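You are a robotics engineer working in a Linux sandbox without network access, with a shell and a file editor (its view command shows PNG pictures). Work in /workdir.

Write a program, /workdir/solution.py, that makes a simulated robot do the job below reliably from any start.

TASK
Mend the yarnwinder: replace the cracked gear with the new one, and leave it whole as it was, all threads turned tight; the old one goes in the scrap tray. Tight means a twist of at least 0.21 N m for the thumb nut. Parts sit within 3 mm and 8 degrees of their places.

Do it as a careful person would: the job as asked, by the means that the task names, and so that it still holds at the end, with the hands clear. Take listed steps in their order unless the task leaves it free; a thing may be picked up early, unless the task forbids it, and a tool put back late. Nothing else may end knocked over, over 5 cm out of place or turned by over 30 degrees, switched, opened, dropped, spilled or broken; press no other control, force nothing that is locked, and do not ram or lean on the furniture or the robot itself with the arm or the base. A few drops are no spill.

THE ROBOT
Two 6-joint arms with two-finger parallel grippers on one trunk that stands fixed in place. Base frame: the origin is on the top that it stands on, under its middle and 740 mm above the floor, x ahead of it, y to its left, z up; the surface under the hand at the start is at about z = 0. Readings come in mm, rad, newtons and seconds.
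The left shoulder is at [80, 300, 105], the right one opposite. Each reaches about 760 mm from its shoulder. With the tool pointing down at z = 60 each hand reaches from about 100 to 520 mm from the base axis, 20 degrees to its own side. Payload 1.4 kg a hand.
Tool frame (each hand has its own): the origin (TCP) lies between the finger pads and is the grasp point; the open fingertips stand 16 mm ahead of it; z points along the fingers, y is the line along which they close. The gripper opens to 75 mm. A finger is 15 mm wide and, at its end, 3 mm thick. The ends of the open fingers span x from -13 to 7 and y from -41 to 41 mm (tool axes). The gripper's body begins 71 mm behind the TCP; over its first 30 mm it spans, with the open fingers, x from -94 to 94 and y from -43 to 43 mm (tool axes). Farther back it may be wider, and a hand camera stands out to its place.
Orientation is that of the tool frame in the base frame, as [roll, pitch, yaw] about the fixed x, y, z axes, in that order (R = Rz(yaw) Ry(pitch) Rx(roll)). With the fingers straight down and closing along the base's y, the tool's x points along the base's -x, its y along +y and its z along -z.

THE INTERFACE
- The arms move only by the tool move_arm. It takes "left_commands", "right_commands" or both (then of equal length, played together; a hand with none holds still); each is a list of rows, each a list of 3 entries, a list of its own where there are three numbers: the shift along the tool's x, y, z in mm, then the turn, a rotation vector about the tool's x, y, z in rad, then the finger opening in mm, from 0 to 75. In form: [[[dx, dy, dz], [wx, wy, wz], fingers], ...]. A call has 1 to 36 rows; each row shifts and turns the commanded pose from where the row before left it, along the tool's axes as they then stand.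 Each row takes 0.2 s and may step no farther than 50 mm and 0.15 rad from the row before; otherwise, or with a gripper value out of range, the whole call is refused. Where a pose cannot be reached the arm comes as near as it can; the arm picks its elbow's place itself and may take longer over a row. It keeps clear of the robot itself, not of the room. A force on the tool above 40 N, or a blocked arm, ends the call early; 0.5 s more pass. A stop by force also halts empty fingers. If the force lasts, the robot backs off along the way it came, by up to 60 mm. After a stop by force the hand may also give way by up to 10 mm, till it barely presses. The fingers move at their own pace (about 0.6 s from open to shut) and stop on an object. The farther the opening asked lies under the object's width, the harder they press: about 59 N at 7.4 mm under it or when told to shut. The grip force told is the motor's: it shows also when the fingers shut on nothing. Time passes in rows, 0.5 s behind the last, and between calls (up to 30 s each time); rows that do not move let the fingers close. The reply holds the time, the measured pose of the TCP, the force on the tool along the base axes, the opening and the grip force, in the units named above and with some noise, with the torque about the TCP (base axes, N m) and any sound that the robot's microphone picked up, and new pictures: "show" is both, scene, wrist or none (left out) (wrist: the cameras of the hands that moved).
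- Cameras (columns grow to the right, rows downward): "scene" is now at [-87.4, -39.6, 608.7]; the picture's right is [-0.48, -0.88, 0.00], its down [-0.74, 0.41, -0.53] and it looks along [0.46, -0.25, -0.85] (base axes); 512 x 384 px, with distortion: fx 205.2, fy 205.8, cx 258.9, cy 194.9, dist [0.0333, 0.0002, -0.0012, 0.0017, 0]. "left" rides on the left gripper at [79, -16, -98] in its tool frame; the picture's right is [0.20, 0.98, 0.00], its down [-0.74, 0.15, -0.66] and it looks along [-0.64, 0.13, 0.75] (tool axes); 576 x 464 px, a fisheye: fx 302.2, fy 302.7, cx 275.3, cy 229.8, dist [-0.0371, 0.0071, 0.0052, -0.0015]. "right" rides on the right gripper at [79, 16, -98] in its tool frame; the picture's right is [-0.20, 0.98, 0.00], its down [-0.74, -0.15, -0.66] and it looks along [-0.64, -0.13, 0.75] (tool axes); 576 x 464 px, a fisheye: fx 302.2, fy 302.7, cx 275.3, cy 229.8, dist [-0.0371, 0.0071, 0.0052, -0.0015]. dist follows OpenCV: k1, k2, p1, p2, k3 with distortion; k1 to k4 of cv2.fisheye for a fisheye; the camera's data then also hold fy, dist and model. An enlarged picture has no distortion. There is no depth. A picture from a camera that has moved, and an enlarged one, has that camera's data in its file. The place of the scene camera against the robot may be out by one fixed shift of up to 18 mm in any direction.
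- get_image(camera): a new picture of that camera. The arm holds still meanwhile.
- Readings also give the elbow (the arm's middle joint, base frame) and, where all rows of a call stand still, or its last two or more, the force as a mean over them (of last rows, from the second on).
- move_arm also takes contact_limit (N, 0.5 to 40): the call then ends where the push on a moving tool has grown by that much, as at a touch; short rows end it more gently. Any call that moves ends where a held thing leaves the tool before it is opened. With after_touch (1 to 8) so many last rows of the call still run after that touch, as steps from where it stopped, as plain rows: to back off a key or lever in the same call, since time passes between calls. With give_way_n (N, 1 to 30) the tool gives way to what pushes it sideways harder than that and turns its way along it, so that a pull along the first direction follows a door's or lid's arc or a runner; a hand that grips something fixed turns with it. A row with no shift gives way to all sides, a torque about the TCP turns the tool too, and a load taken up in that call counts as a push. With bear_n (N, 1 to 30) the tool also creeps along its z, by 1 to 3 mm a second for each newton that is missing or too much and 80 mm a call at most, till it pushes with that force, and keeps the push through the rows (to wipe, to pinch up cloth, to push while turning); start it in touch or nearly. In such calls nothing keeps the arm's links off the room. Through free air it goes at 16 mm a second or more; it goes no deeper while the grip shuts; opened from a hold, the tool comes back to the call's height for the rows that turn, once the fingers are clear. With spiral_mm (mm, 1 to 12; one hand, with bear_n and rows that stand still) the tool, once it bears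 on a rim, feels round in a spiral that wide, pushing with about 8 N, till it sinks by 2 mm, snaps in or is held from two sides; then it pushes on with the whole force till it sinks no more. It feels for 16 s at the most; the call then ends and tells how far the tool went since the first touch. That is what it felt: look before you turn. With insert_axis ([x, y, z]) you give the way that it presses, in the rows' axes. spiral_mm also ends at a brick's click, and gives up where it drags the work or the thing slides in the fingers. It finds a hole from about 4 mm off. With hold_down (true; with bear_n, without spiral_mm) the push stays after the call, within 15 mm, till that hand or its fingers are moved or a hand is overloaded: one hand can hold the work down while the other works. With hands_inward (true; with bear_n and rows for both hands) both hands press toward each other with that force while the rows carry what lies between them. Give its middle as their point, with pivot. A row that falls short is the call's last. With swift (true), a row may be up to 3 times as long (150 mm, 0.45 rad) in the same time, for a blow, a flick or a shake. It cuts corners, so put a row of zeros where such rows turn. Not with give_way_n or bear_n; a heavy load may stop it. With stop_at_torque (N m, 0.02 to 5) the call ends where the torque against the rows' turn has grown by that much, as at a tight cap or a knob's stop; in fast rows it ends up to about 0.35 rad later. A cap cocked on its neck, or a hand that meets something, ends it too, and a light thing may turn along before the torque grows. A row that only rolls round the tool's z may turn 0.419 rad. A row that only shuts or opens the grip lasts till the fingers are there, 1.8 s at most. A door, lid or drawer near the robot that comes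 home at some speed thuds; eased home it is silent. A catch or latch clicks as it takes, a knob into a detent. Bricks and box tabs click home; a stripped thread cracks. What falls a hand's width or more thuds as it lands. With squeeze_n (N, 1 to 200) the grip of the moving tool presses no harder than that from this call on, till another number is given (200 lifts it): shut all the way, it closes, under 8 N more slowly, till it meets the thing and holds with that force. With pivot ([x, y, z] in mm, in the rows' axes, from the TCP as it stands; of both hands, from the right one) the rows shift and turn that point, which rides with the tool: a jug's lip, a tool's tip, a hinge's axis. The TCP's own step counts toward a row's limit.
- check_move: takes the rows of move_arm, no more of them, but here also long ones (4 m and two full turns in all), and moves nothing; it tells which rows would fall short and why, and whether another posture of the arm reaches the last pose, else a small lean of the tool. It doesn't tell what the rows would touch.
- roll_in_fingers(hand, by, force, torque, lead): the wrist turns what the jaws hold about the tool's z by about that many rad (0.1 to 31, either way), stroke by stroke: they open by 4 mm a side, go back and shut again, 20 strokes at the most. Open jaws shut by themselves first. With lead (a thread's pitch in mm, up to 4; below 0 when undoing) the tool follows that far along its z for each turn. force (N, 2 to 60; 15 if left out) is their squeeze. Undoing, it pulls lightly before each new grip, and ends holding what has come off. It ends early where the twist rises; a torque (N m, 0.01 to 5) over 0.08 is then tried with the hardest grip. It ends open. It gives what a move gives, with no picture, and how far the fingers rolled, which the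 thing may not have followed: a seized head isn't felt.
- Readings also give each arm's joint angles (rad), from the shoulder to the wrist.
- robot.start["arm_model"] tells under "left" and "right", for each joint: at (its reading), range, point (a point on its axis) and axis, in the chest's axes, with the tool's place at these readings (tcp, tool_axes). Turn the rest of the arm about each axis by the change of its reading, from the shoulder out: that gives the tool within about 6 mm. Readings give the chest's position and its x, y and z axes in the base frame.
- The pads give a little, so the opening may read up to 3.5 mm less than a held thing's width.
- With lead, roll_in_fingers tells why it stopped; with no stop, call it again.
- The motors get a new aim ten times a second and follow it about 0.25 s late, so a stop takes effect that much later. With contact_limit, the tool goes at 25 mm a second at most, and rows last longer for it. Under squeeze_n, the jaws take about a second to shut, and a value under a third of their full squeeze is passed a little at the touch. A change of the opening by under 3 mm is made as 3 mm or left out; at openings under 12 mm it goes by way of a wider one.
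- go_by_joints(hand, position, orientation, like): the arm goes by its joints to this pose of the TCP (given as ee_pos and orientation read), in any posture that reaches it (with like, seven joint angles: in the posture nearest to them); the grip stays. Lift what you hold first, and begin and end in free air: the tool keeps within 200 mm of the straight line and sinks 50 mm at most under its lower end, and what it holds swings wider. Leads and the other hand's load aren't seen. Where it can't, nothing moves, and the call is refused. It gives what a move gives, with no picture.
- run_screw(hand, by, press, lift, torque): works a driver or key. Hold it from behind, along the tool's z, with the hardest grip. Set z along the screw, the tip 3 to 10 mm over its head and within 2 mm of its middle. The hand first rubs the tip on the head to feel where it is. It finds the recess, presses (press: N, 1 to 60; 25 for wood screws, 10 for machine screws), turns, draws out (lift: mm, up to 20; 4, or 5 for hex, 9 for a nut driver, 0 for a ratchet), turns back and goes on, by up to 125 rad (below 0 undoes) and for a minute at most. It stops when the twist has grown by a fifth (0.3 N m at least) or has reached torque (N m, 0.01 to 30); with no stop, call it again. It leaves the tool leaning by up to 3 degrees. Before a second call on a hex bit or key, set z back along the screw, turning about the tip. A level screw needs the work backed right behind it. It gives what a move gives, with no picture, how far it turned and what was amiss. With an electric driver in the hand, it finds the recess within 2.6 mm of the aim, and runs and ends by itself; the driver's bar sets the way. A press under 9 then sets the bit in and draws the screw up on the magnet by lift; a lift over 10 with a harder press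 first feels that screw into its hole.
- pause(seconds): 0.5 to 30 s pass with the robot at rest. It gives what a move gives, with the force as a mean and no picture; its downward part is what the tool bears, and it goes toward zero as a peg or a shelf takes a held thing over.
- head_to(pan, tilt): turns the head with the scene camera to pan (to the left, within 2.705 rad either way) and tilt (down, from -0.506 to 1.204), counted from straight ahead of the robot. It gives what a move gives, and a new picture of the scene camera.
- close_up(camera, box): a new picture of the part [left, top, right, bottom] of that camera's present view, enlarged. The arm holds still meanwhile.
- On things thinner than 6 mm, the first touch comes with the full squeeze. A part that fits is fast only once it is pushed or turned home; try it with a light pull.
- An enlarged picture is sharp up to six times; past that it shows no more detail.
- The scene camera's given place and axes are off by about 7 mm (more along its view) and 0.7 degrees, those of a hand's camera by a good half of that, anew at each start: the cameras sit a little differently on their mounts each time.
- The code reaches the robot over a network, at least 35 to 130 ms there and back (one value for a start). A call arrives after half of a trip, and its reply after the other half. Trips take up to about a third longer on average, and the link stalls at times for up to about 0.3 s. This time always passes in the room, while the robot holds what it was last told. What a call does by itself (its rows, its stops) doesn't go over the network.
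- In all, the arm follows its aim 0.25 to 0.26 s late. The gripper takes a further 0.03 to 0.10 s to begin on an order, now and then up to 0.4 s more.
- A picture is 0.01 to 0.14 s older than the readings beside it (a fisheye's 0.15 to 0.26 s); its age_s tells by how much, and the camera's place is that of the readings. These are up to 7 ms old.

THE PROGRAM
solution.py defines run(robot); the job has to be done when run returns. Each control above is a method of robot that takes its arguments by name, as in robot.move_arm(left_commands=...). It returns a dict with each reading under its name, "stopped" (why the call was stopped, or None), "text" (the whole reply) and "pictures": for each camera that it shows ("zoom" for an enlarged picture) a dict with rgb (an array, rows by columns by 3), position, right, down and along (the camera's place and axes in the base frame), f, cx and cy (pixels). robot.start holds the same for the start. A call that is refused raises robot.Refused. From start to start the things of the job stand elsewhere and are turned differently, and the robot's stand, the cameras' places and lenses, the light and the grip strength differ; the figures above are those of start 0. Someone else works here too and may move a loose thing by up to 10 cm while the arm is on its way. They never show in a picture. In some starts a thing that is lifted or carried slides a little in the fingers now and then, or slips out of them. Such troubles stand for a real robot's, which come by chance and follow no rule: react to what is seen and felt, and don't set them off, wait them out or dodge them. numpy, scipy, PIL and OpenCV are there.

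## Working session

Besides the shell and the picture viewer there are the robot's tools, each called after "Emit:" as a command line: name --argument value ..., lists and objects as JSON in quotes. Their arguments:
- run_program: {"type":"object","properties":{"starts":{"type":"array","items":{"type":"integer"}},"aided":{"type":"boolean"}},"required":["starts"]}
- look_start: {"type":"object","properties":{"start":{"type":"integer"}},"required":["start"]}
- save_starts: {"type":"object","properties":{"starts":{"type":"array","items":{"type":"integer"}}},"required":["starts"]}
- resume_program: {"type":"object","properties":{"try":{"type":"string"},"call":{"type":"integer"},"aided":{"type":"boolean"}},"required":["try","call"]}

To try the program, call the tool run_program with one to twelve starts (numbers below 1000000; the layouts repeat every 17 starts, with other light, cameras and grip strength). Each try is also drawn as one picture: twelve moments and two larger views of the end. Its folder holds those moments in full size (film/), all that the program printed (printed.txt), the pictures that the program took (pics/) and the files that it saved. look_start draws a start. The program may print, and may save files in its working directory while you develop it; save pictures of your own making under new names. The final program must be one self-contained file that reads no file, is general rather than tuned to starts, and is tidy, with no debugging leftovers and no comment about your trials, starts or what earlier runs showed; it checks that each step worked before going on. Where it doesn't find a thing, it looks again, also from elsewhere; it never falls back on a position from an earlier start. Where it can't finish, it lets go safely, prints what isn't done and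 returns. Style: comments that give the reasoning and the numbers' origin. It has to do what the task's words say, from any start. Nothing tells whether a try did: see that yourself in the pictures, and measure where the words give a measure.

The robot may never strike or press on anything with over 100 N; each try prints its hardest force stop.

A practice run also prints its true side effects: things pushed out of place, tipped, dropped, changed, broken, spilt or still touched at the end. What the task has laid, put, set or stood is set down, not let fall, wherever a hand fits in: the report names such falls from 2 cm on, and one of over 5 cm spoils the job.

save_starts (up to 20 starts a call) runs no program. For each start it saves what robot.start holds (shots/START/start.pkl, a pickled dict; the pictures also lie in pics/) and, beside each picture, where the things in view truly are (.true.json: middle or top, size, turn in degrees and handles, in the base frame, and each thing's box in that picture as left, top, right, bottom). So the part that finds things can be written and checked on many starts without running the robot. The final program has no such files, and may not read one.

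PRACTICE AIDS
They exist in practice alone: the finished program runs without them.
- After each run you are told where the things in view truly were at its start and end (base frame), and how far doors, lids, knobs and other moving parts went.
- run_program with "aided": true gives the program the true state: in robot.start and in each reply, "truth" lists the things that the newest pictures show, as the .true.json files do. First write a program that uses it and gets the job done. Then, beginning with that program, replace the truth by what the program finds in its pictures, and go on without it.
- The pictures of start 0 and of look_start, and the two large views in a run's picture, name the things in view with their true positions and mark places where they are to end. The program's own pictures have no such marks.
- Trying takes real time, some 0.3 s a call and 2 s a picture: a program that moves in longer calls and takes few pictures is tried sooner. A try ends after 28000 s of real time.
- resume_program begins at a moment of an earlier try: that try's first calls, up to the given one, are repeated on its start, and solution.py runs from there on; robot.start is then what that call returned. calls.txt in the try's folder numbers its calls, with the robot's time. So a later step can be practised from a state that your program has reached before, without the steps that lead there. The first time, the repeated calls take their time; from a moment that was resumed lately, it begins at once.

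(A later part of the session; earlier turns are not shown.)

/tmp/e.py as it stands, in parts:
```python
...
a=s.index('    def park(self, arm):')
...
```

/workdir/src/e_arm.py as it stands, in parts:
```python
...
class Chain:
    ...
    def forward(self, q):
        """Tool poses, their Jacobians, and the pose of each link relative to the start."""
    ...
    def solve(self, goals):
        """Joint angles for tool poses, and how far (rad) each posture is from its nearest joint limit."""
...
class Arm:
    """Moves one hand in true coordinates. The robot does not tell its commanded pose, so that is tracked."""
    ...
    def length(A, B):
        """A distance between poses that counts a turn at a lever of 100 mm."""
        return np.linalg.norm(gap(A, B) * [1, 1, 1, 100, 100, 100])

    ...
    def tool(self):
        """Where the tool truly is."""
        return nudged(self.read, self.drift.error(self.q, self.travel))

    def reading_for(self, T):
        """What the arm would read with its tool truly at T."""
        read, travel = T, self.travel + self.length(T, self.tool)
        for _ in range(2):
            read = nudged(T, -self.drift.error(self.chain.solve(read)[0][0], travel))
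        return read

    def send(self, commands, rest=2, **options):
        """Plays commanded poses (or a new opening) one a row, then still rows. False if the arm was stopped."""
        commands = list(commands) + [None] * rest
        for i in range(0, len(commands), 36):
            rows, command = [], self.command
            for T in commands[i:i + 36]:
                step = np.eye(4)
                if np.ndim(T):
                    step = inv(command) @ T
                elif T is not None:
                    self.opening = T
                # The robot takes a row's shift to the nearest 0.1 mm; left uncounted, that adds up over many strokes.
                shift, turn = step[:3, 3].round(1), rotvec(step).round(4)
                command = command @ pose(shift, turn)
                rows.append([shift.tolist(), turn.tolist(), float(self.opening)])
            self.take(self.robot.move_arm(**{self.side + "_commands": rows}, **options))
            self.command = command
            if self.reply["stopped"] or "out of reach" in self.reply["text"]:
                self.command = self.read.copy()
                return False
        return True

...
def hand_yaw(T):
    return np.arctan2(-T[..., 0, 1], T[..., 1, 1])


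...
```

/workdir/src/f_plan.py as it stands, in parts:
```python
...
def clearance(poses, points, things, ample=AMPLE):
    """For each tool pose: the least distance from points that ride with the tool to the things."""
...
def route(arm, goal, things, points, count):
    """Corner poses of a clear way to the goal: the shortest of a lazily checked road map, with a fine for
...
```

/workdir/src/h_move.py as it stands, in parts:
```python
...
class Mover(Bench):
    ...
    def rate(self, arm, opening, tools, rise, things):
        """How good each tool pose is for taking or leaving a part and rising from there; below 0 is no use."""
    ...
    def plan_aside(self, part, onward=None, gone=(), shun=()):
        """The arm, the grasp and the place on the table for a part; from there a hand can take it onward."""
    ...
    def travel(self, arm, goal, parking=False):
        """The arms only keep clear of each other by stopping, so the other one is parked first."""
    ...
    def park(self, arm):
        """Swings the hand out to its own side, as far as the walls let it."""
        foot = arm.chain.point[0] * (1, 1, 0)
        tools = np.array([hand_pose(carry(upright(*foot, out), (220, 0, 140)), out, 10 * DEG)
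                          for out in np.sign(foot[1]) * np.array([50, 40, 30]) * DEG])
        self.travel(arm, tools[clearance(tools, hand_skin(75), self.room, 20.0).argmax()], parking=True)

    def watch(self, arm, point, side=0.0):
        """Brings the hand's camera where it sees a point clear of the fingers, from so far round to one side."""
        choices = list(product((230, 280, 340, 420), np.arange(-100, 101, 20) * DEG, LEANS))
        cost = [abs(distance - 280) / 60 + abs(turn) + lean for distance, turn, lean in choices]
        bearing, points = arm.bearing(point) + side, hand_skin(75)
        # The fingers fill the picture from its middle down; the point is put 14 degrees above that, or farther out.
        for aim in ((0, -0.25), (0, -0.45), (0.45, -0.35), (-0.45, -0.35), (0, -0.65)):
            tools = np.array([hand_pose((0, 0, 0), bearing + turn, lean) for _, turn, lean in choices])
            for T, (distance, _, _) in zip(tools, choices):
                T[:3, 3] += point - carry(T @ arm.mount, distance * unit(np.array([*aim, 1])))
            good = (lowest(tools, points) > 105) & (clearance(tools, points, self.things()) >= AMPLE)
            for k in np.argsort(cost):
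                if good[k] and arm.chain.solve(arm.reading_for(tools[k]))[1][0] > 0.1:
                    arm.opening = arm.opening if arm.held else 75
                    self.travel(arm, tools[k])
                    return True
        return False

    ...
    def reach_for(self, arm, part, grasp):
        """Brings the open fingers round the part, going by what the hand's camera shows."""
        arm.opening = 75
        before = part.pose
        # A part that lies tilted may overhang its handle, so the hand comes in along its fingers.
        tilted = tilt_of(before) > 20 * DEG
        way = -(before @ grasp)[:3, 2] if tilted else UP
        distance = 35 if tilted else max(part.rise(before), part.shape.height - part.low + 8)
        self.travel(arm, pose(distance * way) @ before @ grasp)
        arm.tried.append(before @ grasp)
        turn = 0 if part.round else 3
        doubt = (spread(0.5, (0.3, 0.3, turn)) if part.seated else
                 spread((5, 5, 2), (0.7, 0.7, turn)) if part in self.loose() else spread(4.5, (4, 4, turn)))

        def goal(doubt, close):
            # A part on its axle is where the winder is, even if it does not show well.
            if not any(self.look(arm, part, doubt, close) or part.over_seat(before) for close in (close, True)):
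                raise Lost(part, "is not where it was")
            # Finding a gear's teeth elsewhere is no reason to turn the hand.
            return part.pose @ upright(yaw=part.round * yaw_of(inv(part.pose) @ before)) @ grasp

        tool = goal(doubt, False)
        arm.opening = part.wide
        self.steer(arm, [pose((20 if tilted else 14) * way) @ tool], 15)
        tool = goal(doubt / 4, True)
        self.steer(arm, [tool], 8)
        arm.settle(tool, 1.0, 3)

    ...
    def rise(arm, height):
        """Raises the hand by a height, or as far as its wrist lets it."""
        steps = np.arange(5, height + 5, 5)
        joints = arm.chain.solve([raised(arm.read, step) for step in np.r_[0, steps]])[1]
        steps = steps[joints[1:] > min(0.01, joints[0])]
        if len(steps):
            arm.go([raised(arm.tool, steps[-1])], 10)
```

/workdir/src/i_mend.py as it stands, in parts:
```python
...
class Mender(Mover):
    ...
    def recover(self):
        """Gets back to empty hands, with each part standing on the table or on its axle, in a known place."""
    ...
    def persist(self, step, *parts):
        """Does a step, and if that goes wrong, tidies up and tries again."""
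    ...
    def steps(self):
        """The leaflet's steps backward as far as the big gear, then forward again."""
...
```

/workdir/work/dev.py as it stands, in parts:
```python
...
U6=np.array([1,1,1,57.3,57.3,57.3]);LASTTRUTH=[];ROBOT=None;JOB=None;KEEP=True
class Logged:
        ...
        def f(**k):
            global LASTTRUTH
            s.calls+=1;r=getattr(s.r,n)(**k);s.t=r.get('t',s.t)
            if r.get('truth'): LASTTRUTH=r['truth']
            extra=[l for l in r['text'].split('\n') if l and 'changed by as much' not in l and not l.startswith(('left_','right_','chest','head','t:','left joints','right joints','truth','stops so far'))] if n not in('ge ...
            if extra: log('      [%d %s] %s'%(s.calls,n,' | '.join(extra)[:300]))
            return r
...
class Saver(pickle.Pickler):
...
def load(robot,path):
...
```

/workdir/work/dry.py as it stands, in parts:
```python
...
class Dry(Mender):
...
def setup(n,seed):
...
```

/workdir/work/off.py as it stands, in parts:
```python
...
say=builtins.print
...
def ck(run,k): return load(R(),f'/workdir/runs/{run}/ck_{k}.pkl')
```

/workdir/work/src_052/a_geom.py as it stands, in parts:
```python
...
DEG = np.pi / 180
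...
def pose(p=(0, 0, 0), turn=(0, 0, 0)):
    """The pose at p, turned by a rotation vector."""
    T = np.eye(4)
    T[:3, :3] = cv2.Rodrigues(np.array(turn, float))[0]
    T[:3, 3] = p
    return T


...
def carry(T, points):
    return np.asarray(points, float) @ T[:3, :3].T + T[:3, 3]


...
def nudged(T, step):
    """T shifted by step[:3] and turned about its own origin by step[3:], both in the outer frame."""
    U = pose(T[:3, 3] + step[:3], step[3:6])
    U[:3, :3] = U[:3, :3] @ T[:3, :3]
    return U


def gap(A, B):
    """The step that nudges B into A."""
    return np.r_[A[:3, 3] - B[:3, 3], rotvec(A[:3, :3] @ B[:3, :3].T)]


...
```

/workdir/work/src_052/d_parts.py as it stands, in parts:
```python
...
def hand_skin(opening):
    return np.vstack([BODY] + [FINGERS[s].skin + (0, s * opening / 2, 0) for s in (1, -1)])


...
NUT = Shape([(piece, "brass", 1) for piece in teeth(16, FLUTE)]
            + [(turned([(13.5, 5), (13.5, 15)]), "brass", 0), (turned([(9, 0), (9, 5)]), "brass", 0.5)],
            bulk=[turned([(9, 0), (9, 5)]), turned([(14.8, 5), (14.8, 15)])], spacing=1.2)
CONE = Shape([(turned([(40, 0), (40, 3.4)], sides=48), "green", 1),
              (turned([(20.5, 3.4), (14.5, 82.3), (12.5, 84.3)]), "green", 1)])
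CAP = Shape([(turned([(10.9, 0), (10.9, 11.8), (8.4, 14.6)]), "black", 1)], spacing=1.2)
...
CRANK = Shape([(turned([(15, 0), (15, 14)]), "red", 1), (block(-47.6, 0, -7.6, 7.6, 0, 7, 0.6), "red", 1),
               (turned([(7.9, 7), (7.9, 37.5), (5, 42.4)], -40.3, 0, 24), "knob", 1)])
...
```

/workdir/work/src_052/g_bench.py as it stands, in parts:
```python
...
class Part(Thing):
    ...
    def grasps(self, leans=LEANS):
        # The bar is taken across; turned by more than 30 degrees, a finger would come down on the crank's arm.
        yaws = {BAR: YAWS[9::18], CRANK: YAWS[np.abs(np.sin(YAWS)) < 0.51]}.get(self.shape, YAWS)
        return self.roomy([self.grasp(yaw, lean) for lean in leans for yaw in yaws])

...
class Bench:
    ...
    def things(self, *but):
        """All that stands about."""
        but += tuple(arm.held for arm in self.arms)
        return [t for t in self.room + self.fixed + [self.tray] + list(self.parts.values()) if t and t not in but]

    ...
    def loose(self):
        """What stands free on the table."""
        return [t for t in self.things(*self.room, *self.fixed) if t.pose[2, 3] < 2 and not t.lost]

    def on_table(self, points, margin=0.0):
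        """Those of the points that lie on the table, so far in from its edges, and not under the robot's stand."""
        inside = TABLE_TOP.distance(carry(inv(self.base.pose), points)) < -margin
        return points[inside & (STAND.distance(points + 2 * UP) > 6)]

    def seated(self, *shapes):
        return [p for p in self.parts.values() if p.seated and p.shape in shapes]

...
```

```bash
cd /workdir && n=$(grep -n "put_on yarn cone" runs/059_start282/log.txt | head -1 | cut -d: -f1); sed -n "$n,$((n+100))p" runs/059_start282/log.txt | grep -v "fit[0-9]* TRAY" | cut -c1-230
```

```text
===== 18 put_on yarn cone
   travel     #767 t1388 l [196.4 464.3 153. ] yaw 50 lean 10 r-c [-1.6 -1.2 -0.9 -0.   0.3  0.2] F [-1. -2. -3.] Mz 0.02 w 75.0
   travel     #768 t1392 r [ 222.3 -359.1  109.1] yaw 30 lean 9 r-c [-0.7 -0.1  0.3 -0.1  0.3 -0.2] F [ 3. -1.  2.] Mz -0.05 w 75.0
      fit257 BASE+BAR q0.89 len334 [-0.1  0.3  0.3  0.1 -0.1  0.3]
      fit258 CONE q0.02 len2 [-4.5 -4.6 -0.3  0.  -0.  -0. ]
      #769 yarn cone NOT at [ 225.3 -358.     0. ] est-true [60.  18.  -0.9] yaw 0.2/-1 tilt 0.0/0
      fit259 BASE+BAR q0.91 len385 [-0.2  0.2 -0.   0.  -0.2  0. ]
      fit260 CONE q0.01 len3 [-2.8 -3.1 -0.2  0.  -0.   0. ]
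      #771 yarn cone NOT at [ 225.3 -358.     0. ] est-true [60.  18.  -0.9] yaw 0.2/-1 tilt 0.0/0
PRINT Setback: the yarn cone is not where it was.
   TROUBLE    #771 t1392 r [ 222.4 -359.7  108.9] yaw 30 lean 9 r-c [-0.7 -0.1  0.3 -0.1  0.3 -0.2] F [ 3. -1.  2.] Mz -0.05 w 75.0
   LOST yarn cone at [ 225. -358.    0.]
== checkpoint t771 call 771 t 1392.0
   travel     #774 t1401 r [ 219.3 -337.8  126.9] yaw -58 lean 0 r-c [ 0.9  0.6  0.2  0.1 -0.1  0.4] F [ 2. -1.  1.] Mz 0.03 w 75.0
      fit261 BASE+BAR q0.95 len178 [ 0.6 -2.1  0.7 -0.4  0.  -0.1]
      fit262 CONE q0.21 len57 [ 3.2 -6.6  1.8 -2.1 -0.5  6.1]
      fit263 CONE q0.35 len86 [-3.2 -1.7 -2.1 -5.5 -4.  -1.3]
      fit264 CONE q0.50 len113 [  2.8  13.   -2.3   3.4  -2.  -16.8]
      fit265 CONE q0.35 len77 [ -3.2  12.   -1.8   6.9  14.2 -14.8]
      fit266 CONE q0.99 len247 [ 0.7 12.6 -0.4 -0.4  0.2  9.3]
      #780 spot yarn cone by right: True [ 165.5 -376.3   -0.4] est-true [ 0.  -0.6 -1.3] yaw -170.4/-1 tilt 0.5/0
   travel     #781 t1406 r [ 158.5 -379.9  151.7] yaw -37 lean 10 r-c [ 0.1 -0.6  0.1 -0.1  0.1 -0.4] F [ 2.  0. -0.] Mz -0.02 w 75.0
      fit267 BASE+BAR q0.85 len136 [-0.3 -0.4 -0.1  0.1 -0.1 -0.2]
      fit268 CONE q1.00 len252 [-0.2  0.4  0.8  0.1 -0.5  3.1]
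      #783 yarn cone at [ 165.7 -376.7    0.3] est-true [ 0.6 -0.8 -0.5] yaw -167.3/-1 tilt 0.4/0
   travel     #784 t1410 r [ 159.7 -381.3  151.1] yaw -22 lean 10 r-c [ 0.  -0.4 -0.5  0.1  0.  -0. ] F [-1.  0. -1.] Mz -0.05 w 75.0
      fit269 BASE+BAR q0.84 len202 [ 0.2 -0.7 -0.9  0.2  0.   0.3]
      fit270 CONE q1.00 len252 [ 0.   0.2  0.   0.2 -0.1  1.6]
      #786 yarn cone at [ 165.7 -376.9    0.4] est-true [ 0.6 -0.8 -0.5] yaw -165.7/-1 tilt 0.3/0
   travel     #787 t1413 r [ 158.8 -375.3  153. ] yaw -50 lean 10 r-c [ 0.1  0.7  0.3  0.1 -0.2  0.4] F [ 1.  0. -1.] Mz 0.08 w 75.0
      fit271 BASE+BAR q0.89 len95 [-0.3  0.5  1.  -0.5  0.1  0.2]
      fit272 CONE q1.00 len252 [-0.3 -0.9 -0.6 -0.2  0.2  2. ]
      #789 yarn cone at [ 165.8 -375.9   -0.3] est-true [ 0.6 -0.1 -1.1] yaw -163.7/-1 tilt 0.4/0
   CONFIRM True yarn cone [ 165.8 -375.9    0. ] est-true [ 0.5  0.2 -0.9] yaw -163.7/-1 tilt 0.0/0
   FOUND yarn cone [ 165.8 -375.9    0. ] est-true [ 0.5  0.2 -0.9] yaw -163.7/-1 tilt 0.0/0
   travel     #791 t1418 r [ 164.2 -373.9  108. ] yaw 36 lean 0 r-c [-1.   0.6  0.2  0.1  0.2 -0.2] F [ 1. -1.  2.] Mz -0.02 w 75.0
      fit273 BASE+BAR q0.83 len240 [ 0.2 -0.4 -0.3 -0.1 -0.1  0.1]
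      fit274 CONE q1.00 len123 [ 1.   0.1  0.7 -0.1 -0.3 -0. ]
      #792 yarn cone at [ 164.9 -376.3    0.7] est-true [-0.3 -0.2 -0.2] yaw -163.7/-1 tilt 0.3/0
      [793 move_arm] right hand out of reach, approached as far as the arm can: row 5 (row 5: the arm would meet the robot's body; short by 5.0 mm and 0.0 rad)
PRINT Setback: the right arm did not get there: out of reach.
   TROUBLE    #793 t1420 r [ 164.2 -373.8   64.1] yaw 36 lean 1 r-c [0. 0. 0. 0. 0. 0.] F [ 0. -0.  2.] Mz -0.03 w 52.9
== checkpoint t793 call 793 t 1419.8
   travel     #797 t1426 r [ 165.  -374.6  108.7] yaw 36 lean 1 r-c [-0.3  0.5  0.2  0.1  0.1 -0.1] F [ 2. -0.  2.] Mz -0.06 w 75.0
      fit275 BASE+BAR q0.83 len244 [-0.1 -0.6 -0.1 -0.1 -0.   0. ]
      fit276 CONE q0.99 len123 [ 0.1  0.2  0.3  0.  -0.1 -0. ]
      #798 yarn cone at [ 164.8 -376.5    1. ] est-true [-0.3 -0.3  0.2] yaw -163.7/-1 tilt 0.4/0
      [799 move_arm] right hand out of reach, approached as far as the arm can: row 6 (row 6: the arm would meet the robot's body; short by 3.0 mm and 0.0 rad)
PRINT Setback: the right arm did not get there: out of reach.
   TROUBLE    #799 t1428 r [ 165.7 -375.8   61.3] yaw 37 lean 0 r-c [0. 0. 0. 0. 0. 0.] F [1. 2. 3.] Mz -0.06 w 52.9
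== checkpoint t799 call 799 t 1427.5
   travel     #802 t1436 r [ 170.  -382.3  108.1] yaw -33 lean 20 r-c [-0.1 -1.  -0.5 -0.3  0.   0.3] F [-3.  2. -1.] Mz 0.05 w 75.0
      fit277 BASE+BAR q0.84 len204 [-1.   0.5 -0.1  0.5  0.4 -0.3]
      fit278 CONE q1.00 len116 [-0.2 -0.3 -0.7 -0.2  0.3 -0. ]
      #803 yarn cone at [ 164.9 -376.2    0.3] est-true [-0.3 -0.2 -0.6] yaw -163.7/-1 tilt 0.2/0
      fit279 BASE+BAR q0.92 len174 [-0.7  0.2  0.3  0.1  0.1  0.1]
      fit280 CONE q1.00 len210 [-0.5  0.3 -0.  -0.   0.1  0. ]
      #806 yarn cone at [ 165.5 -376.3    0.3] est-true [ 0.2 -0.4 -0.6] yaw -163.7/-1 tilt 0.3/0
   reach_for  #807 t1440 r [ 169.8 -379.8   42.4] yaw -34 lean 20 r-c [-0.3  0.   0.5 -0.   0.2 -0. ] F [-0.  0.  1.] Mz 0.01 w 52.9
   close_on   #808 t1442 r [ 169.4 -379.4   41.3] yaw -34 lean 20 r-c [-0.6  0.4 -0.6  0.1 -0.  -0.3] F [0. 0. 1.] Mz -0.01 w 37.0
      fit281 BASE+BAR q0.90 len191 [ 0.2 -0.1  0.4 -0.   0.1  0. ]
      fit282 CONE q1.00 len210 [-0.5 -0.3  0.   0.2 -0.1 -1.1]
      #811 yarn cone at [ 169.4 -379.4   39.2] est-true [ 0.3 -1.2  0.3] yaw -162.7/-1 tilt 1.0/1
   lift       #811 t1445 r [ 172.6 -381.4   80.5] yaw -34 lean 19 r-c [ 2.6 -1.7 -3.2 -0.5 -0.9 -0.3] F [-0. -0. -3.] Mz 0.0 w 37.0
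   travel     #812 t1448 r [ 225.9 -364.8   80.9] yaw -51 lean 20 r-c [-0.5 -0.6 -0.1  0.1 -0.   0.1] F [-4.  1. -1.] Mz 0.05 w 37.0
      fit283 BASE+BAR q0.85 len158 [-0.1  0.6 -1.3  0.6 -0.   0.2]
      fit284 BASE+BAR q0.88 len163 [ 0.  -0.2 -0.7  0.3 -0.   0. ]
      fit285 CONE q0.88 len92 [ 0.  -0.2  0.2 -0.   0.1 -0. ]
      #815 yarn cone at [ 222.8 -362.5   40.8] est-true [ 0.5 -0.3 -0.1] yaw -179.9/-18 tilt 0.3/0
   touch      #817 t1453 r [ 226.9 -362.4   42.3] yaw -51 lean 20 r-c [0. 0. 0. 0. 0. 0.] F [-1.  1. -1.] Mz 0.05 w 37.0
         above seat -69.1 est-true [ 0.4 -1.2  0. ] yaw -179.9/-18 tilt 0.3/0
      fit286 BASE+BAR q0.92 len163 [-0.3 -0.8 -0.3  0.3 -0.  -0.3]
      fit287 CONE q0.99 len107 [ 0.4  0.3  0.4  0.2 -0.  -0. ]
      #820 yarn cone at [ 223.2 -359.4    0.4] est-true [-0.2 -1.2 -0.4] yaw -179.9/-18 tilt 0.2/0
   travel     #822 t1463 r [ 223.4 -361.3  109.6] yaw 59 lean 10 r-c [ 0.5 -0.2  0.4 -0.  -0.2 -0.3] F [3. 0. 2.] Mz -0.06 w 75.0
      fit288 BASE+BAR q0.94 len210 [ 0.2 -0.  -0.1 -0.   0.   0.1]
      fit289 CONE q1.00 len131 [ 0.5 -0.7  0.8 -0.  -0.3 -0. ]
      #823 yarn cone at [ 222.7 -358.7    0.8] est-true [-0.4 -0.7 -0. ] yaw -179.9/-18 tilt 0.3/0
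      fit290 BASE+BAR q0.91 len219 [ 0.2  0.2  0.6 -0.1  0.1  0.2]
      fit291 CONE q0.93 len248 [-0.2 -0.6 -0.7 -0.  -0.2  0. ]
      #826 yarn cone at [ 222.9 -358.     0.1] est-true [-0.1 -0.1 -0.7] yaw -179.9/-18 tilt 0.5/0
   reach_for  #827 t1468 r [ 221.9 -358.9   42. ] yaw 60 lean 10 r-c [-0.2  0.3  0.3  0.1  0.1 -0.1] F [-0. -1.  2.] Mz -0.03 w 52.1
   close_on   #828 t1469 r [ 221.7 -359.8   40.8] yaw 60 lean 10 r-c [-0.4 -0.6 -0.9  0.1 -0.   0. ] F [-1.  1.  1.] Mz 0.04 w 37.0
      fit292 BASE+BAR q0.85 len257 [ 0.  -0.4  0.6 -0.1  0.3  0. ]
      fit293 CONE q0.91 len215 [ 0.4 -0.2  0.3 -0.3 -0.1 -0.1]
      #831 yarn cone at [ 224.  -357.7   40.7] est-true [-0.2  0.2 -0.1] yaw -179.7/-18 tilt 0.2/0
   lift       #831 t1472 r [ 223.  -359.3   81.8] yaw 60 lean 10 r-c [ 0.8 -0.4 -1.7 -0.1 -0.5  0.2] F [-0.  0. -3.] Mz 0.0 w 37.0
   travel     #832 t1478 r [ 219.1 -180.3  134.8] yaw 31 lean 10 r-c [-1.4 -0.5 -0.1  0.1  0.1  0.3] F [-2. -2. -3.] Mz 0.04 w 37.0
      fit294 BASE+BAR q0.94 len462 [-0.1  0.1  0.5 -0.  -0.2 -0.2]
      fit295 CONE q0.94 len224 [-0.1 -0.   0.2 -0.1  0.3 -0.5]
      #834 yarn cone at [ 220.4 -179.3   93.2] est-true [ 1.7 -0.4 -0.6] yaw 151.4/-48 tilt 0.6/0
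      fit296 BASE+BAR q0.94 len462 [-0.2  0.  -0.1 -0.   0.1  0.1]
      fit297 CONE q0.91 len219 [ 0.  -0.   0.1 -0.1 -0.2 -0.6]
      #838 yarn cone at [ 224.6 -178.2   90.8] est-true [ 1.3 -0.2 -1.1] yaw 151.1/-49 tilt 0.2/1
   aim        #839 t1482 r [ 221.9 -179.4  128.5] yaw 30 lean 10 r-c [-0.6 -0.1  0.7 -0.2 -0.1  0.2] F [2. 0. 1.] Mz 0.03 w 37.0
   touch      #840 t1483 r [ 223.2 -179.5  122.1] yaw 30 lean 10 r-c [0. 0. 0. 0. 0. 0.] F [-3. -2.  1.] Mz -0.05 w 37.0
         above seat 10.8 est-true [ 2.  -0.7 -1.1] yaw 150.9/-49 tilt 0.1/1
   bear       #841 t1488 r [ 223.3 -179.1  113.3] yaw 29 lean 10 r-c [0. 0. 0. 0. 0. 0.] F [1. 0. 1.] Mz -0.02 w 37.0
         above seat 2.0 est-true [ 1.1 -0.3 -0.8] yaw 150.3/-50 tilt 0.3/1
   bear       #842 t1489 r [ 222.7 -179.   110.8] yaw 29 lean 10 r-c [0. 0. 0. 0. 0. 0.] F [2. 1. 4.] Mz -0.04 w 37.0
         above seat -0.5 est-true [ 1.5  0.7 -0.3] yaw 150.3/-50 tilt 0.2/1
```

View /workdir/runs/059_start265/film.png

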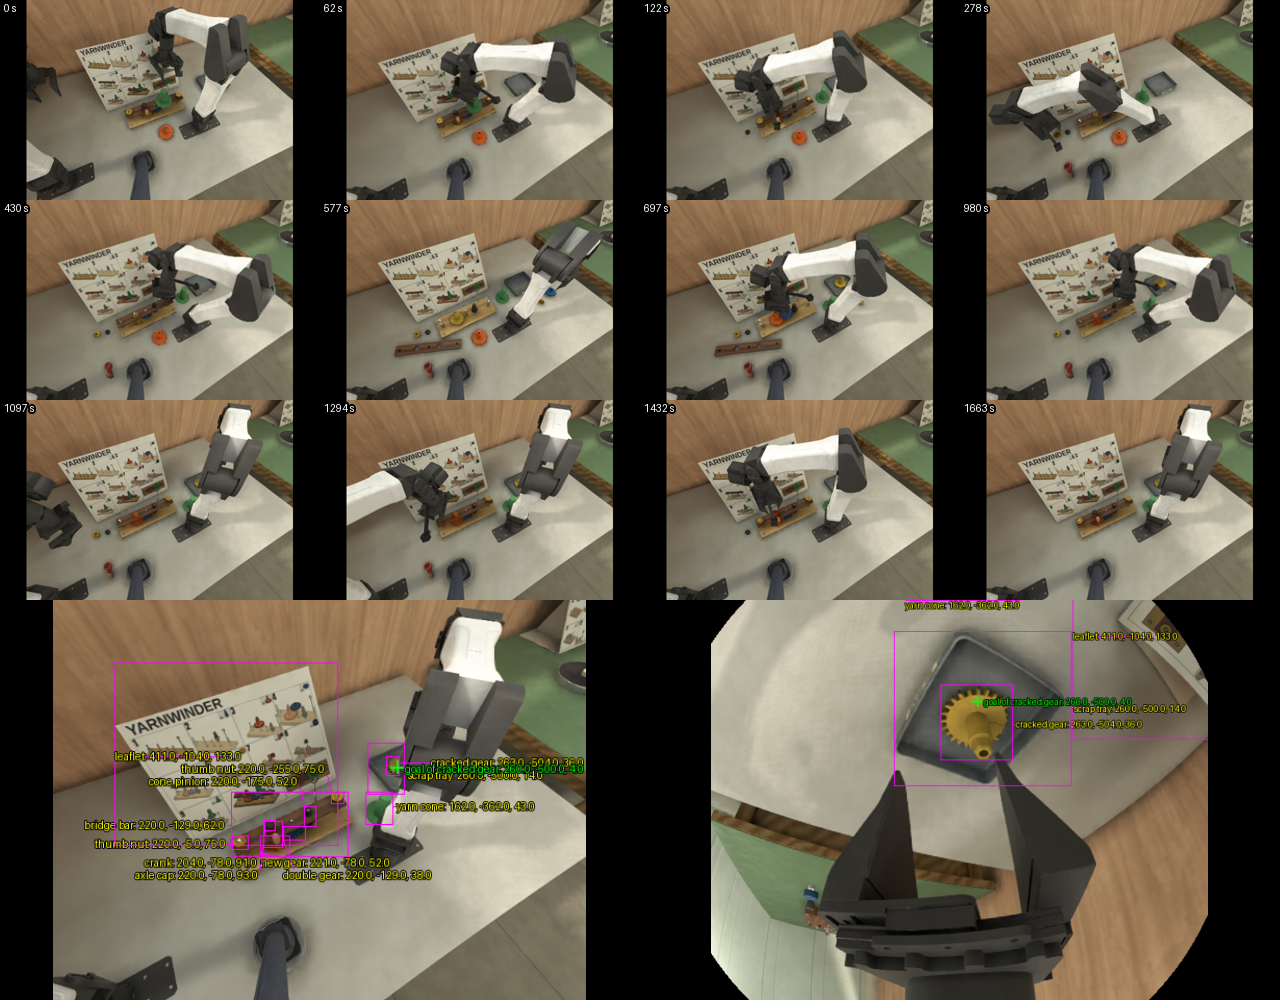

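```bash
cd /workdir && cat work/off.py; ls runs/059_start265 | grep -v "^fit" | head -60; grep -n "^86[0-9]\|^87[0-2]" runs/059_start265/calls.txt | cut -c1-400
```

```text
"""offline helper: exec current src + dev harness, load checkpoints"""
import sys,glob,time,os
os.chdir('/workdir')
for _f in sorted(glob.glob('/workdir/src/[a-w]_*.py'))+['/workdir/work/dev.py']: exec(compile(open(_f).read(),_f,'exec'))
say=builtins.print
class R: Refused=Exception;start={}
def ck(run,k): return load(R(),f'/workdir/runs/{run}/ck_{k}.pkl')
calls.txt
ck_00.pkl
ck_01.pkl
ck_02.pkl
ck_03.pkl
ck_04.pkl
ck_05.pkl
ck_06.pkl
ck_07.pkl
ck_08.pkl
ck_09.pkl
ck_10.pkl
ck_11.pkl
ck_12.pkl
ck_13.pkl
ck_14.pkl
ck_15.pkl
ck_16.pkl
ck_17.pkl
ck_end.pkl
ck_t601.pkl
ck_t833.pkl
ck_t861.pkl
ck_t863.pkl
ck_t865.pkl
ck_t867.pkl
ck_t869.pkl
ck_t871.pkl
ck_t873.pkl
ck_t875.pkl
ck_t877.pkl
ck_t879.pkl
film
film.png
log.txt
pics
printed.txt
solution.py
860:860 1515.7 s close_up
861:861 1519.1 s move_arm
862:862 1520.3 s move_arm
863:863 1521.9 s move_arm
864:864 1523.1 s move_arm
865:865 1524.7 s move_arm
866:866 1525.9 s move_arm
867:867 1527.5 s move_arm
868:868 1528.7 s move_arm
869:869 1530.3 s move_arm
870:870 1531.5 s move_arm
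871:871 1533.0 s move_arm
872:872 1534.2 s move_arm
```

```bash
cd /workdir && cat > /tmp/j4.py <<'E'
exec(open('/workdir/work/off.py').read())
for k in ('t833','t861','t863','t865','t871','t879'):
    job=ck('059_start265',k);a=job.arms[0]
    q,room=a.chain.solve(a.read)
    say(k,'q',a.q.round(3),'solve',q[0].round(3),'room',room.round(3),'read',a.read[:3,3].round(1),'tool',a.tool[:3,3].round(1), 'FK err',(gap(a.chain.forward(a.q[None])[0][0],a.read)*U6).round(1))
say(a.chain.range.round(3),a.chain.real,a.chain.point.round(),a.chain.axis.round(2),a.chain.zero)
say([T[:3,3].round() for T in a.tried])
say(a.reply['text'])
E
python3 /tmp/j4.py
```

```text
t833 q [-0.28 -0.35  2.16  1.21  1.43 -0.69] solve [-0.28 -0.35  2.16  1.21  1.43 -0.69] room [0.32] read [ 227.9 -353.6  107.1] tool [ 221.6 -343.2  106.1] FK err [0.2 0.  0.1 0.  0.  0.1]
t861 q [-0.62 -0.01  2.01  1.52  1.62 -0.03] solve [-0.62 -0.01  2.01  1.52  1.62 -0.03] room [0.01] read [ 164.7 -387.4  115.2] tool [ 155.2 -377.2  111.5] FK err [ 0.3 -0.2 -0.1 -0.  -0.1 -0.1]
t863 q [-0.61  0.    2.01  1.52  1.62  0.  ] solve [-0.61  0.    2.01  1.52  1.62  0.  ] room [0.01] read [ 165.5 -383.7  113.3] tool [ 155.9 -373.4  109.7] FK err [-0.  -0.5  0.  -0.  -0.  -0.1]
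t865 q [-0.61  0.02  2.02  1.52  1.61  0.02] solve [-0.61  0.01  2.02  1.52  1.61  0.02] room [0.01] read [ 165.7 -380.6  111.1] tool [ 156.1 -370.3  107.5] FK err [-0.2  0.1  0.1  0.1  0.1 -0. ]
t871 q [-0.59  0.05  2.02  1.52  1.59  0.07] solve [-0.59  0.05  2.02  1.52  1.59  0.07] room [0.01] read [ 169.2 -373.3  106.4] tool [ 159.3 -362.8  103. ] FK err [ 0.  -0.3  0.1 -0.  -0.  -0. ]
t879 q [-0.58  0.07  2.03  1.52  1.58  0.09] solve [-0.58  0.07  2.03  1.52  1.58  0.09] room [0.01] read [ 170.1 -369.1  103.6] tool [ 160.1 -358.5  100.3] FK err [-0.1 -0.1 -0.1  0.  -0.   0. ]
[[-2.58  3.02]
 [-1.54  2.06]
 [ 0.04  3.05]
 [-1.54  1.54]
 [ 0.04  3.11]
 [-2.06  2.06]] [0 1 3 4 5 6] [[  60. -300.   64.]
 [  80. -296.  105.]
 [  96. -293.  368.]
 [ 344. -243.  371.]
 [ 383. -235.  297.]
 [ 344. -242.  261.]] [[ 0.    0.    1.  ]
 [-0.2   0.98  0.  ]
 [-0.2   0.98  0.  ]
 [-0.2   0.98  0.  ]
 [-0.98 -0.2  -0.01]
 [ 0.01  0.01 -1.  ]] [0.2  0.07 1.74 1.33 1.56 0.2 ]
[array([ 162., -356.,  108.]), array([ 162., -356.,  108.]), array([ 162., -356.,  108.]), array([ 162., -356.,  108.]), array([ 162., -356.,  108.])]
t: 1543.4
left_ee_pos: [202.5, 455.9, 158.3]
left_orientation: [-3.133, 0.215, -2.302]
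left_ft_force: [0.2, 0.2, 1.2]
left_moment: [0.02, -0.01, -0.01]
left_width: 40.4
left_grip_force: 0.1
left_joint angles: [-0.836, -0.251, 0.0, 1.897, 1.283, 1.564, 0.003]
left_elbow: [29.0, 265.9, 361.1]
right_ee_pos: [170.1, -369.1, 103.6]
right_orientation: [-3.082, -0.482, 2.457]
right_ft_force: [-2.1, 1.8, -0.1]
right_moment: [-0.05, -0.06, 0.07]
right_width: 74.8
right_grip_force: 0.1
right_joint angles: [-0.579, 0.073, 0.0, 2.03, 1.524, 1.581, 0.093]
right_elbow: [93.0, -321.0, 368.0]
right hand out of reach, approached as far as the arm can: row 1 (row 1: joint 4 at its end (1 is at the shoulder); short by 7.0 mm and 0.035 rad)
right joints allow a turn about the tool's z of: [0.349, -0.524]
chest position: [-0.0, -0.1, 104.9]
chest axes: [[1.0, 0.0, 0.0], [0.0, 1.0, 0.0], [0.0, 0.0, 1.0]]
head pan, tilt: [-0.501, 1.0]
```

```bash
cd /workdir && cat > /tmp/j4.py <<'E'
exec(open('/workdir/work/off.py').read())
for k in ('t861','t863','t879'):
    job=ck('059_start265',k);a=job.arms[0]
    goal=a.tried[-1];R=a.reading_for(goal)
    q,room=a.chain.solve(R);say(k,'goal',goal[:3,3].round(),'yaw',hand_yaw(goal)/DEG,'lean',np.arccos(-goal[2,2])/DEG,q[0],room,'err',gap(goal,R)*U6,'err now',gap(a.tool,a.read)*U6)
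    for s in np.linspace(0,1,6):
        T=nudged(a.read,s*gap(R,a.read));q,room=a.chain.solve(T);say('   ',round(s,1),T[:3,3].round(),q[0].round(3),room.round(3))
    way=route(a,goal,job.things(),hand_skin(75),90);say('way',None if way is None else [(T[:3,3].round(),a.chain.solve(a.reading_for(T))[1].round(3)) for T in way])
    cone=job.parts['yarn cone']
    g=cone.grasps();r=job.rate(a,cone.wide,cone.pose@g,cone.rise(cone.pose),job.things(cone))
    say([(round(hand_yaw(cone.pose@g[i])/DEG),round(np.arccos(-g[i][2,2])/DEG),round(r[i],1)) for i in np.flatnonzero(r>0)])
    say('rise',cone.rise(cone.pose),cone.shape.height-cone.low+8)
E
python3 /tmp/j4.py
```

```text
t861 goal [ 162. -356.  108.] yaw -32.72448629997867 lean 29.99999999999998 [-0.57  0.08  2.    1.56  1.58  0.11] [-0.03] err [-10.08  10.34  -3.35   3.43  -0.98   5.5 ] err now [-9.46 10.22 -3.71  3.05 -0.52  5.66]
    0.0 [ 165. -387.  115.] [-0.62 -0.01  2.01  1.52  1.62 -0.03] [0.01]
    0.2 [ 166. -383.  114.] [-0.61  0.01  2.    1.53  1.62 -0.  ] [0.01]
    0.4 [ 168. -379.  114.] [-0.6   0.03  2.    1.54  1.61  0.03] [-0.]
    0.6 [ 169. -375.  113.] [-0.59  0.05  2.    1.55  1.6   0.06] [-0.01]
    0.8 [ 170. -371.  112.] [-0.58  0.07  2.    1.56  1.59  0.09] [-0.02]
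    1.0 [ 172. -367.  111.] [-0.57  0.08  2.    1.56  1.57  0.11] [-0.03]
way [(array([ 162., -356.,  108.]), array([-0.03]))]
[]
rise 40.0 67.3Traceback (most recent call last):
  File "/tmp/j4.py", line 3, in <module>
    job=ck('059_start265',k);a=job.arms[0]
  File "<string>", line 7, in ck
TypeError: 'numpy.ndarray' object is not callable
```

```bash
cd /workdir && cat work/dry.py; echo ------; cat work/dips.py | head -80; ls work; nproc
```

```text
"""dry.py STARTS : planning only, with a perfect fake robot"""
exec(open('/workdir/work/off.py').read())
import json
def print(*a): OUT.append(' '.join(map(str,a))[:110])
def log(*a,**k): pass
def save(*a): pass
def fsend(self,commands,rest=2,**o):
    for T in commands:
        if np.ndim(T): self.command=T.copy()
        elif T is not None: self.opening=T
    CLOCK[0]+=0.2*(len(commands)+rest)+0.6
    q,room=self.chain.solve(self.command)
    if room[0]<-0.02: OUT.append('LIMIT %s %.2f %s'%(self.side,room[0],traceback.extract_stack()[-4].name))
    self.travel+=self.length(self.command,self.read);self.read=self.command.copy();self.q=q[0];self.reply=dict(stopped=None,text='')
    self.width=self.opening if self.opening else WID[0];self.force=np.zeros(3)
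    return 'stop_at_torque' not in o
Arm.send=fsend;WID=[0];Part.fills=lambda s,o:True
class Dry(Mender):
    def look(s,*a,**k): return True
    def look_at_held(s,arm,close=True): arm.held.pose=arm.tool@arm.hold;return True
    def head_eye(s): pass
    def review(s,e): return False
    def check_table(s,a): pass
    def check_hold(s,a): pass
    def find_turned(s,a,p): return True
    def nut_height(s,arm,nut,h): return h
    def tighten(s,arm,t): return True
    def lower(s,arm,part,rests): arm.shift([0,0,part.seat[2,3]+rests-(arm.tool@arm.hold)[2,3]]);return True
    def travel(s,arm,goal,parking=False):
        if arm.held: CARRY.append((arm.held.name,arm.side[0]))
        t=time.time();Mender.travel(s,arm,goal,parking);TT.append(time.time()-t)
def setup(n,seed):
    r=R();r.start=pickle.load(open(f'shots/{n}/start.pkl','rb'));t=json.load(open(glob.glob(f'shots/{n}/pics/*scene.true.json')[0]));t=t if isinstance(t,list) else t['things']
    tr={x['name']:x for f in glob.glob(f'shots/{n}/pics/*.true.json') for x in (lambda t:t if isinstance(t,list) else t['things'])(json.load(open(f)))}
    global ROBOT,JOB
    ROBOT=Logged(r);job=JOB=Dry(ROBOT);rng=np.random.default_rng(seed*100+n);off=np.r_[rng.normal(0,10,2),0]
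    W=upright(*(np.array(tr['bridge bar']['centre'])+off)[:2]);job.lay_out(W)
    L=tr['leaflet'];yaw=(L['yaw']+90)*DEG;job.fixed.append(Thing('leaflet',LEAFLET,upright(*(np.array(L['centre'])+off)[:2],0,yaw)@pose((-96,0,0))@LEAN))
    job.tray=Thing('scrap tray',TRAY,W@upright(40,-370));old=job.parts['cracked gear']
    new=Part('new gear',NEW_GEAR,old.seat,old.width,old.low,old.entry);new.seated=False;new.pose=upright(*(np.array(NEW[n])+off[:2]));job.parts[new.name]=new
    for a in job.arms:
        q=a.chain.solve(hand_pose(W[:3,3]+70*UP,a.bearing(W[:3,3]),0.2))[0][0];T,J,_=a.chain.forward(q[None])
        a.drift.add(q,0,J[0]@rng.normal(0,1.8*DEG,6)*[.5,.5,.5,1,1,1]+np.r_[off,0,0,0],spread(0.3,0.1))
    return job
NEW=[(169,28),(86,111),(224,122),(360,94),(317,194),(411,258),(214,111),(165,120),(325,143),(193,217),(91,-135),(238,146),(282,-3),(126,46),(234,170),(377,291),(350,274)]
if __name__=='__main__':
  seed=int(sys.argv[1])
  for n in map(int,sys.argv[2:]):
    OUT=[];CLOCK=[0];CARRY=[];TT=[];t0=time.time();job=setup(n,seed);spots=[]
    try:
        for a in job.arms[::-1]: job.park(a)
        bar=job.parts['bridge bar'];bar.spot=job.plan_aside(bar,gone=job.seated(CONE,CAP,CRANK,NUT))[2][0]
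        for k,(text,step,part) in enumerate(job.steps()):
            job.persist(step,part)
            if k<7: spots.append('%s%s(%d,%d%s)'%(part.name.split()[-1][:4],CARRY[-1][1].upper()+'*'*int(np.hypot(part.pose[0,3]-60,max(0,abs(abs(part.pose[1,3])-300)-50))<150),*part.pose[:2,3],'' if part.round else ',%d'%(yaw_of(part.pose)/DEG)))
    except Trouble as e: OUT.append('FAILED '+str(e))
    say(n,' '.join(spots),'carries',len(CARRY),'sim %.0f cpu %.0f route %.0f'%(CLOCK[0],time.time()-t0,sum(TT)),OUT,flush=True)
------
"""dips.py SEED STARTS : how near the planned ways pass to things, away from their ends"""
import sys
src=open('/workdir/work/dry.py').read()
head,tail=src.split("if __name__=='__main__':")
exec(head)
_route=route;DIPS=[]
def route(arm,goal,things,points,count):
    way=_route(arm,goal,things,points,count)
    if way:
        P=[];last=arm.tool;fast=[]
        for T in way:
            L=Arm.length(T,last);sh=np.linspace(0,1,int(L/4)+2);P.append(nudged_all(last,np.outer(sh,gap(T,last))));fast.append(np.minimum(sh,1-sh)*L);last=T
        P=np.concatenate(P);fast=np.concatenate(fast);k=fast>25
        if k.any():
            c=[(clearance(P[k],points,[t]).min(),t.name) for t in things];d=min(c)
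            DIPS.append((round(d[0]),d[1],arm.held.name if arm.held else '-',len(way)))
    return way
tail=tail.replace("say(n,' '.join(spots),","say(n,len(DIPS),'corners',sum(d[3] for d in DIPS),'<9:',sum(d[0]<9 for d in DIPS),'<13:',sum(d[0]<13 for d in DIPS),[d[:3] for d in DIPS if d[0]<10],").replace("OUT=[];","OUT=[];DIPS.clear();")
exec("if 1:"+tail)
a.png
armfit.py
b.png
brk.sh
build.sh
bundle.py
c005.pkl
d1.txt
d2.txt
dev.py
dips.py
droplib.py
dry.py
ed.py
endprobe.sh
ex1.py
ex10.py
ex11.py
ex12.py
ex13.py
ex14.py
ex2.py
ex3.py
ex4.py
ex5.py
ex6.py
ex7.py
ex8.py
ex9.py
exlib.py
final_046.py
final_052.py
fing.pkl
fing.py
fv.py
gears.pkl
gears.py
gears2.py
gears3.py
gears4.py
gears5.py
ini.py
kin.py
leaf.npy
lf.py
lg.sh
m1.png
m2.png
model0.py
mont.py
off.py
pic.py
res.sh
src_042
src_043
src_043pre
src_046
src_052
src_ctx10a
src_ctx5
src_ctx6
src_ctx7a
src_ctx8a
src_ctx9a
sv.py
t1.py
t10.py
t11.py
t12.py
t13.py
t14.py
t14a.txt
t14b.txt
t15.py
t16.py
t17.py
t18.py
t19.py
t2.py
t20.py
t21.py
t22.py
t23.py
t3.py
t4.py
t5.py
t6.py
t7.py
t8.py
t9.py
tones.py
traygood.pkl
trayset.py
tt.py
vis.py
wind.pkl
wind.py
zo.py
2
```

```bash
cd /workdir && cp -r src work/src_059 && python3 - <<'E'
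p='src/h_move.py';s=open(p).read()
old='''        distance = 35 if tilted else max(part.rise(before), part.shape.height - part.low + 8)
        self.travel(arm, pose(distance * way) @ before @ grasp)
        arm.tried.append(before @ grasp)
'''
new='''        farthest = 35 if tilted else max(part.rise(before), part.shape.height - part.low + 8)
        # Near the arm's foot, the wrist may not let the hand stand that far off.
        starts = [pose(distance * way) @ before @ grasp for distance in np.linspace(farthest, 20, 6)]
        arm.tried.append(before @ grasp)
        self.travel(arm, next((T for T in starts if arm.reaches(T, 0.04)), starts[-1]))
'''
assert old in s;s=s.replace(old,new)
old='''                if good[k] and arm.chain.solve(arm.reading_for(tools[k]))[1][0] > 0.1:
'''
new='''                if good[k] and arm.reaches(tools[k], 0.1):
'''
assert old in s;s=s.replace(old,new)
open(p,'w').write(s)
p='src/e_arm.py';s=open(p).read()
old='''    def send(self, commands, rest=2, **options):
'''
new='''    def reaches(self, T, margin):
        """Whether the tool can truly be at T with so much room (rad) left in the joints."""
        return self.chain.solve(self.reading_for(T))[1][0] > margin

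    def send(self, commands, rest=2, **options):
'''
assert old in s;s=s.replace(old,new)
open(p,'w').write(s)
E
cat > work/shove.py <<'E'
"""shove.py SEED N STARTS : dry job; before each pick from the table the part is shoved to N random free places"""
import sys,io,copy
src=open('/workdir/work/dry.py').read()
head,tail=src.split("if __name__=='__main__':")
exec(head)
def fsend(self,commands,rest=2,**o):
    ok=True;poses=[T for T in commands if np.ndim(T)]
    for T in commands:
        if not np.ndim(T) and T is not None: self.opening=T
    if poses:
        room=self.chain.solve(np.array(poses))[1];bad=np.flatnonzero(room<0.0)
        if len(bad):
            ok=False;OUT.append('LIMIT %s %.2f %s'%(self.side[0],room.min(),'<'.join(f.name for f in traceback.extract_stack()[-3:-8:-1])))
            poses=poses[:bad[0]]
        if poses: self.command=poses[-1].copy()
    q,room=self.chain.solve(self.command)
    self.travel+=self.length(self.command,self.read);self.read=self.command.copy();self.q=q[0];self.reply=dict(stopped=None,text='')
    self.width=self.opening if self.opening else WID[0];self.force=np.zeros(3)
    return ok and 'stop_at_torque' not in o
Arm.send=fsend
def fa(s,part): part.lost=False;part.handle=part.usual
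Dry.find_again=fa
def clone(job):
    global JOB
    b=io.BytesIO();S(b).dump(job);b.seek(0);JOB=L(b).load();return JOB
class S(Saver):
    def persistent_id(s,o):
        if o is Dry: return 'Dry'
        return Saver.persistent_id(s,o)
class L(Loader): pass
seed,N=int(sys.argv[1]),int(sys.argv[2]);rng=np.random.default_rng(seed)
for n in map(int,sys.argv[3:]):
    OUT=[];CLOCK=[0];CARRY=[];TT=[];job=setup(n,seed);count=0
    for a in job.arms[::-1]: job.park(a)
    bar=job.parts['bridge bar'];bar.spot=job.plan_aside(bar,gone=job.seated(CONE,CAP,CRANK,NUT))[2][0]
    for k,(text,step,part) in enumerate(job.steps()):
        thing=job.tray if step==job.scrap else part
        if thing in job.loose():
            for _ in range(N):
                for _ in range(200):
                    a=rng.uniform(0,7);d=rng.uniform(50,100);T=pose((d*np.cos(a),d*np.sin(a),0))@thing.pose
                    P=carry(T,thing.shape.footprint)
                    foot=np.maximum(0,np.abs(np.c_[P[:,0]-60,np.abs(P[:,1])-300])-(45,45))
                    if clearance(T[None],thing.shape.footprint,job.things(thing))[0]>12 and np.linalg.norm(foot,axis=1).min()>8 and len(job.on_table(T[None,:3,3],40)) and clearance(T[None],thing.shape.footprint,[job.stand])[0]>12: break
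                else: continue
                j=clone(job);_,st,p=j.steps()[k];(j.tray if thing is job.tray else p).pose=T;OUT=[];count+=1
                def both(p):
                    if not OUT: j.recover()
                    return st(p)
                try: j.persist(both,p)
                except Trouble as e: OUT.append('FAILED '+str(e))
                if OUT: say(n,thing.name,thing.pose[:2,3].round(),'->',T[:2,3].round(),len(OUT),'FAILED' if 'FAILED' in OUT[-1] else 'ok',list(dict.fromkeys(o[:90] for o in OUT))[:5],flush=True)
        JOB=job;OUT=[];job.persist(step,part)
    say(n,'shoves',count,flush=True)
E
(OMP_NUM_THREADS=1 timeout 560 python3 work/shove.py 1 4 10 7 11 0 > /tmp/sh1.txt 2>&1 &) ; OMP_NUM_THREADS=1 timeout 560 python3 work/shove.py 2 4 5 12 3 2 > /tmp/sh2.txt 2>&1; cat /tmp/sh1.txt /tmp/sh2.txt | cut -c1-420
```

```text
10 scrap tray [ 263. -499.] -> [ 340. -461.] 1 ok ['Setback: there is no clear way for the right hand.']
10 bridge bar [152.  72.] -> [103. -11.] 13 FAILED ['Setback: no hand could reach the bridge bar where it lay.', 'FAILED a step has failed 12 times']
10 shoves 36
7 shoves 36
5 crank [128. -60.] -> [ 71. -67.] 13 FAILED ['Setback: no hand can take the crank to a free place.', 'FAILED a step has failed 12 times']
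5 axle cap [128.  84.] -> [ 30. 100.] 13 FAILED ['Setback: no hand could reach the axle cap where it lay.', 'FAILED a step has failed 12 times']
5 shoves 35
12 bridge bar [ 188. -120.] -> [ 230. -158.] 1 ok ['Setback: the bridge bar had to be drawn into the open.']
12 shoves 36
3 double gear [128.  60.] -> [37. 95.] 4 ok ['LIMIT l -0.00 go<steer<reach_for<g<pick', 'Setback: the left arm did not get there: out of reach.']
3 bridge bar [ 200. -132.] -> [ 227. -210.] 1 ok ['Setback: the bridge bar had to be drawn into the open.']
3 shoves 36
2 crank [152. -96.] -> [ 63. -87.] 13 FAILED ['Setback: no hand can take the crank to a free place.', 'FAILED a step has failed 12 times']
2 shoves 36
```

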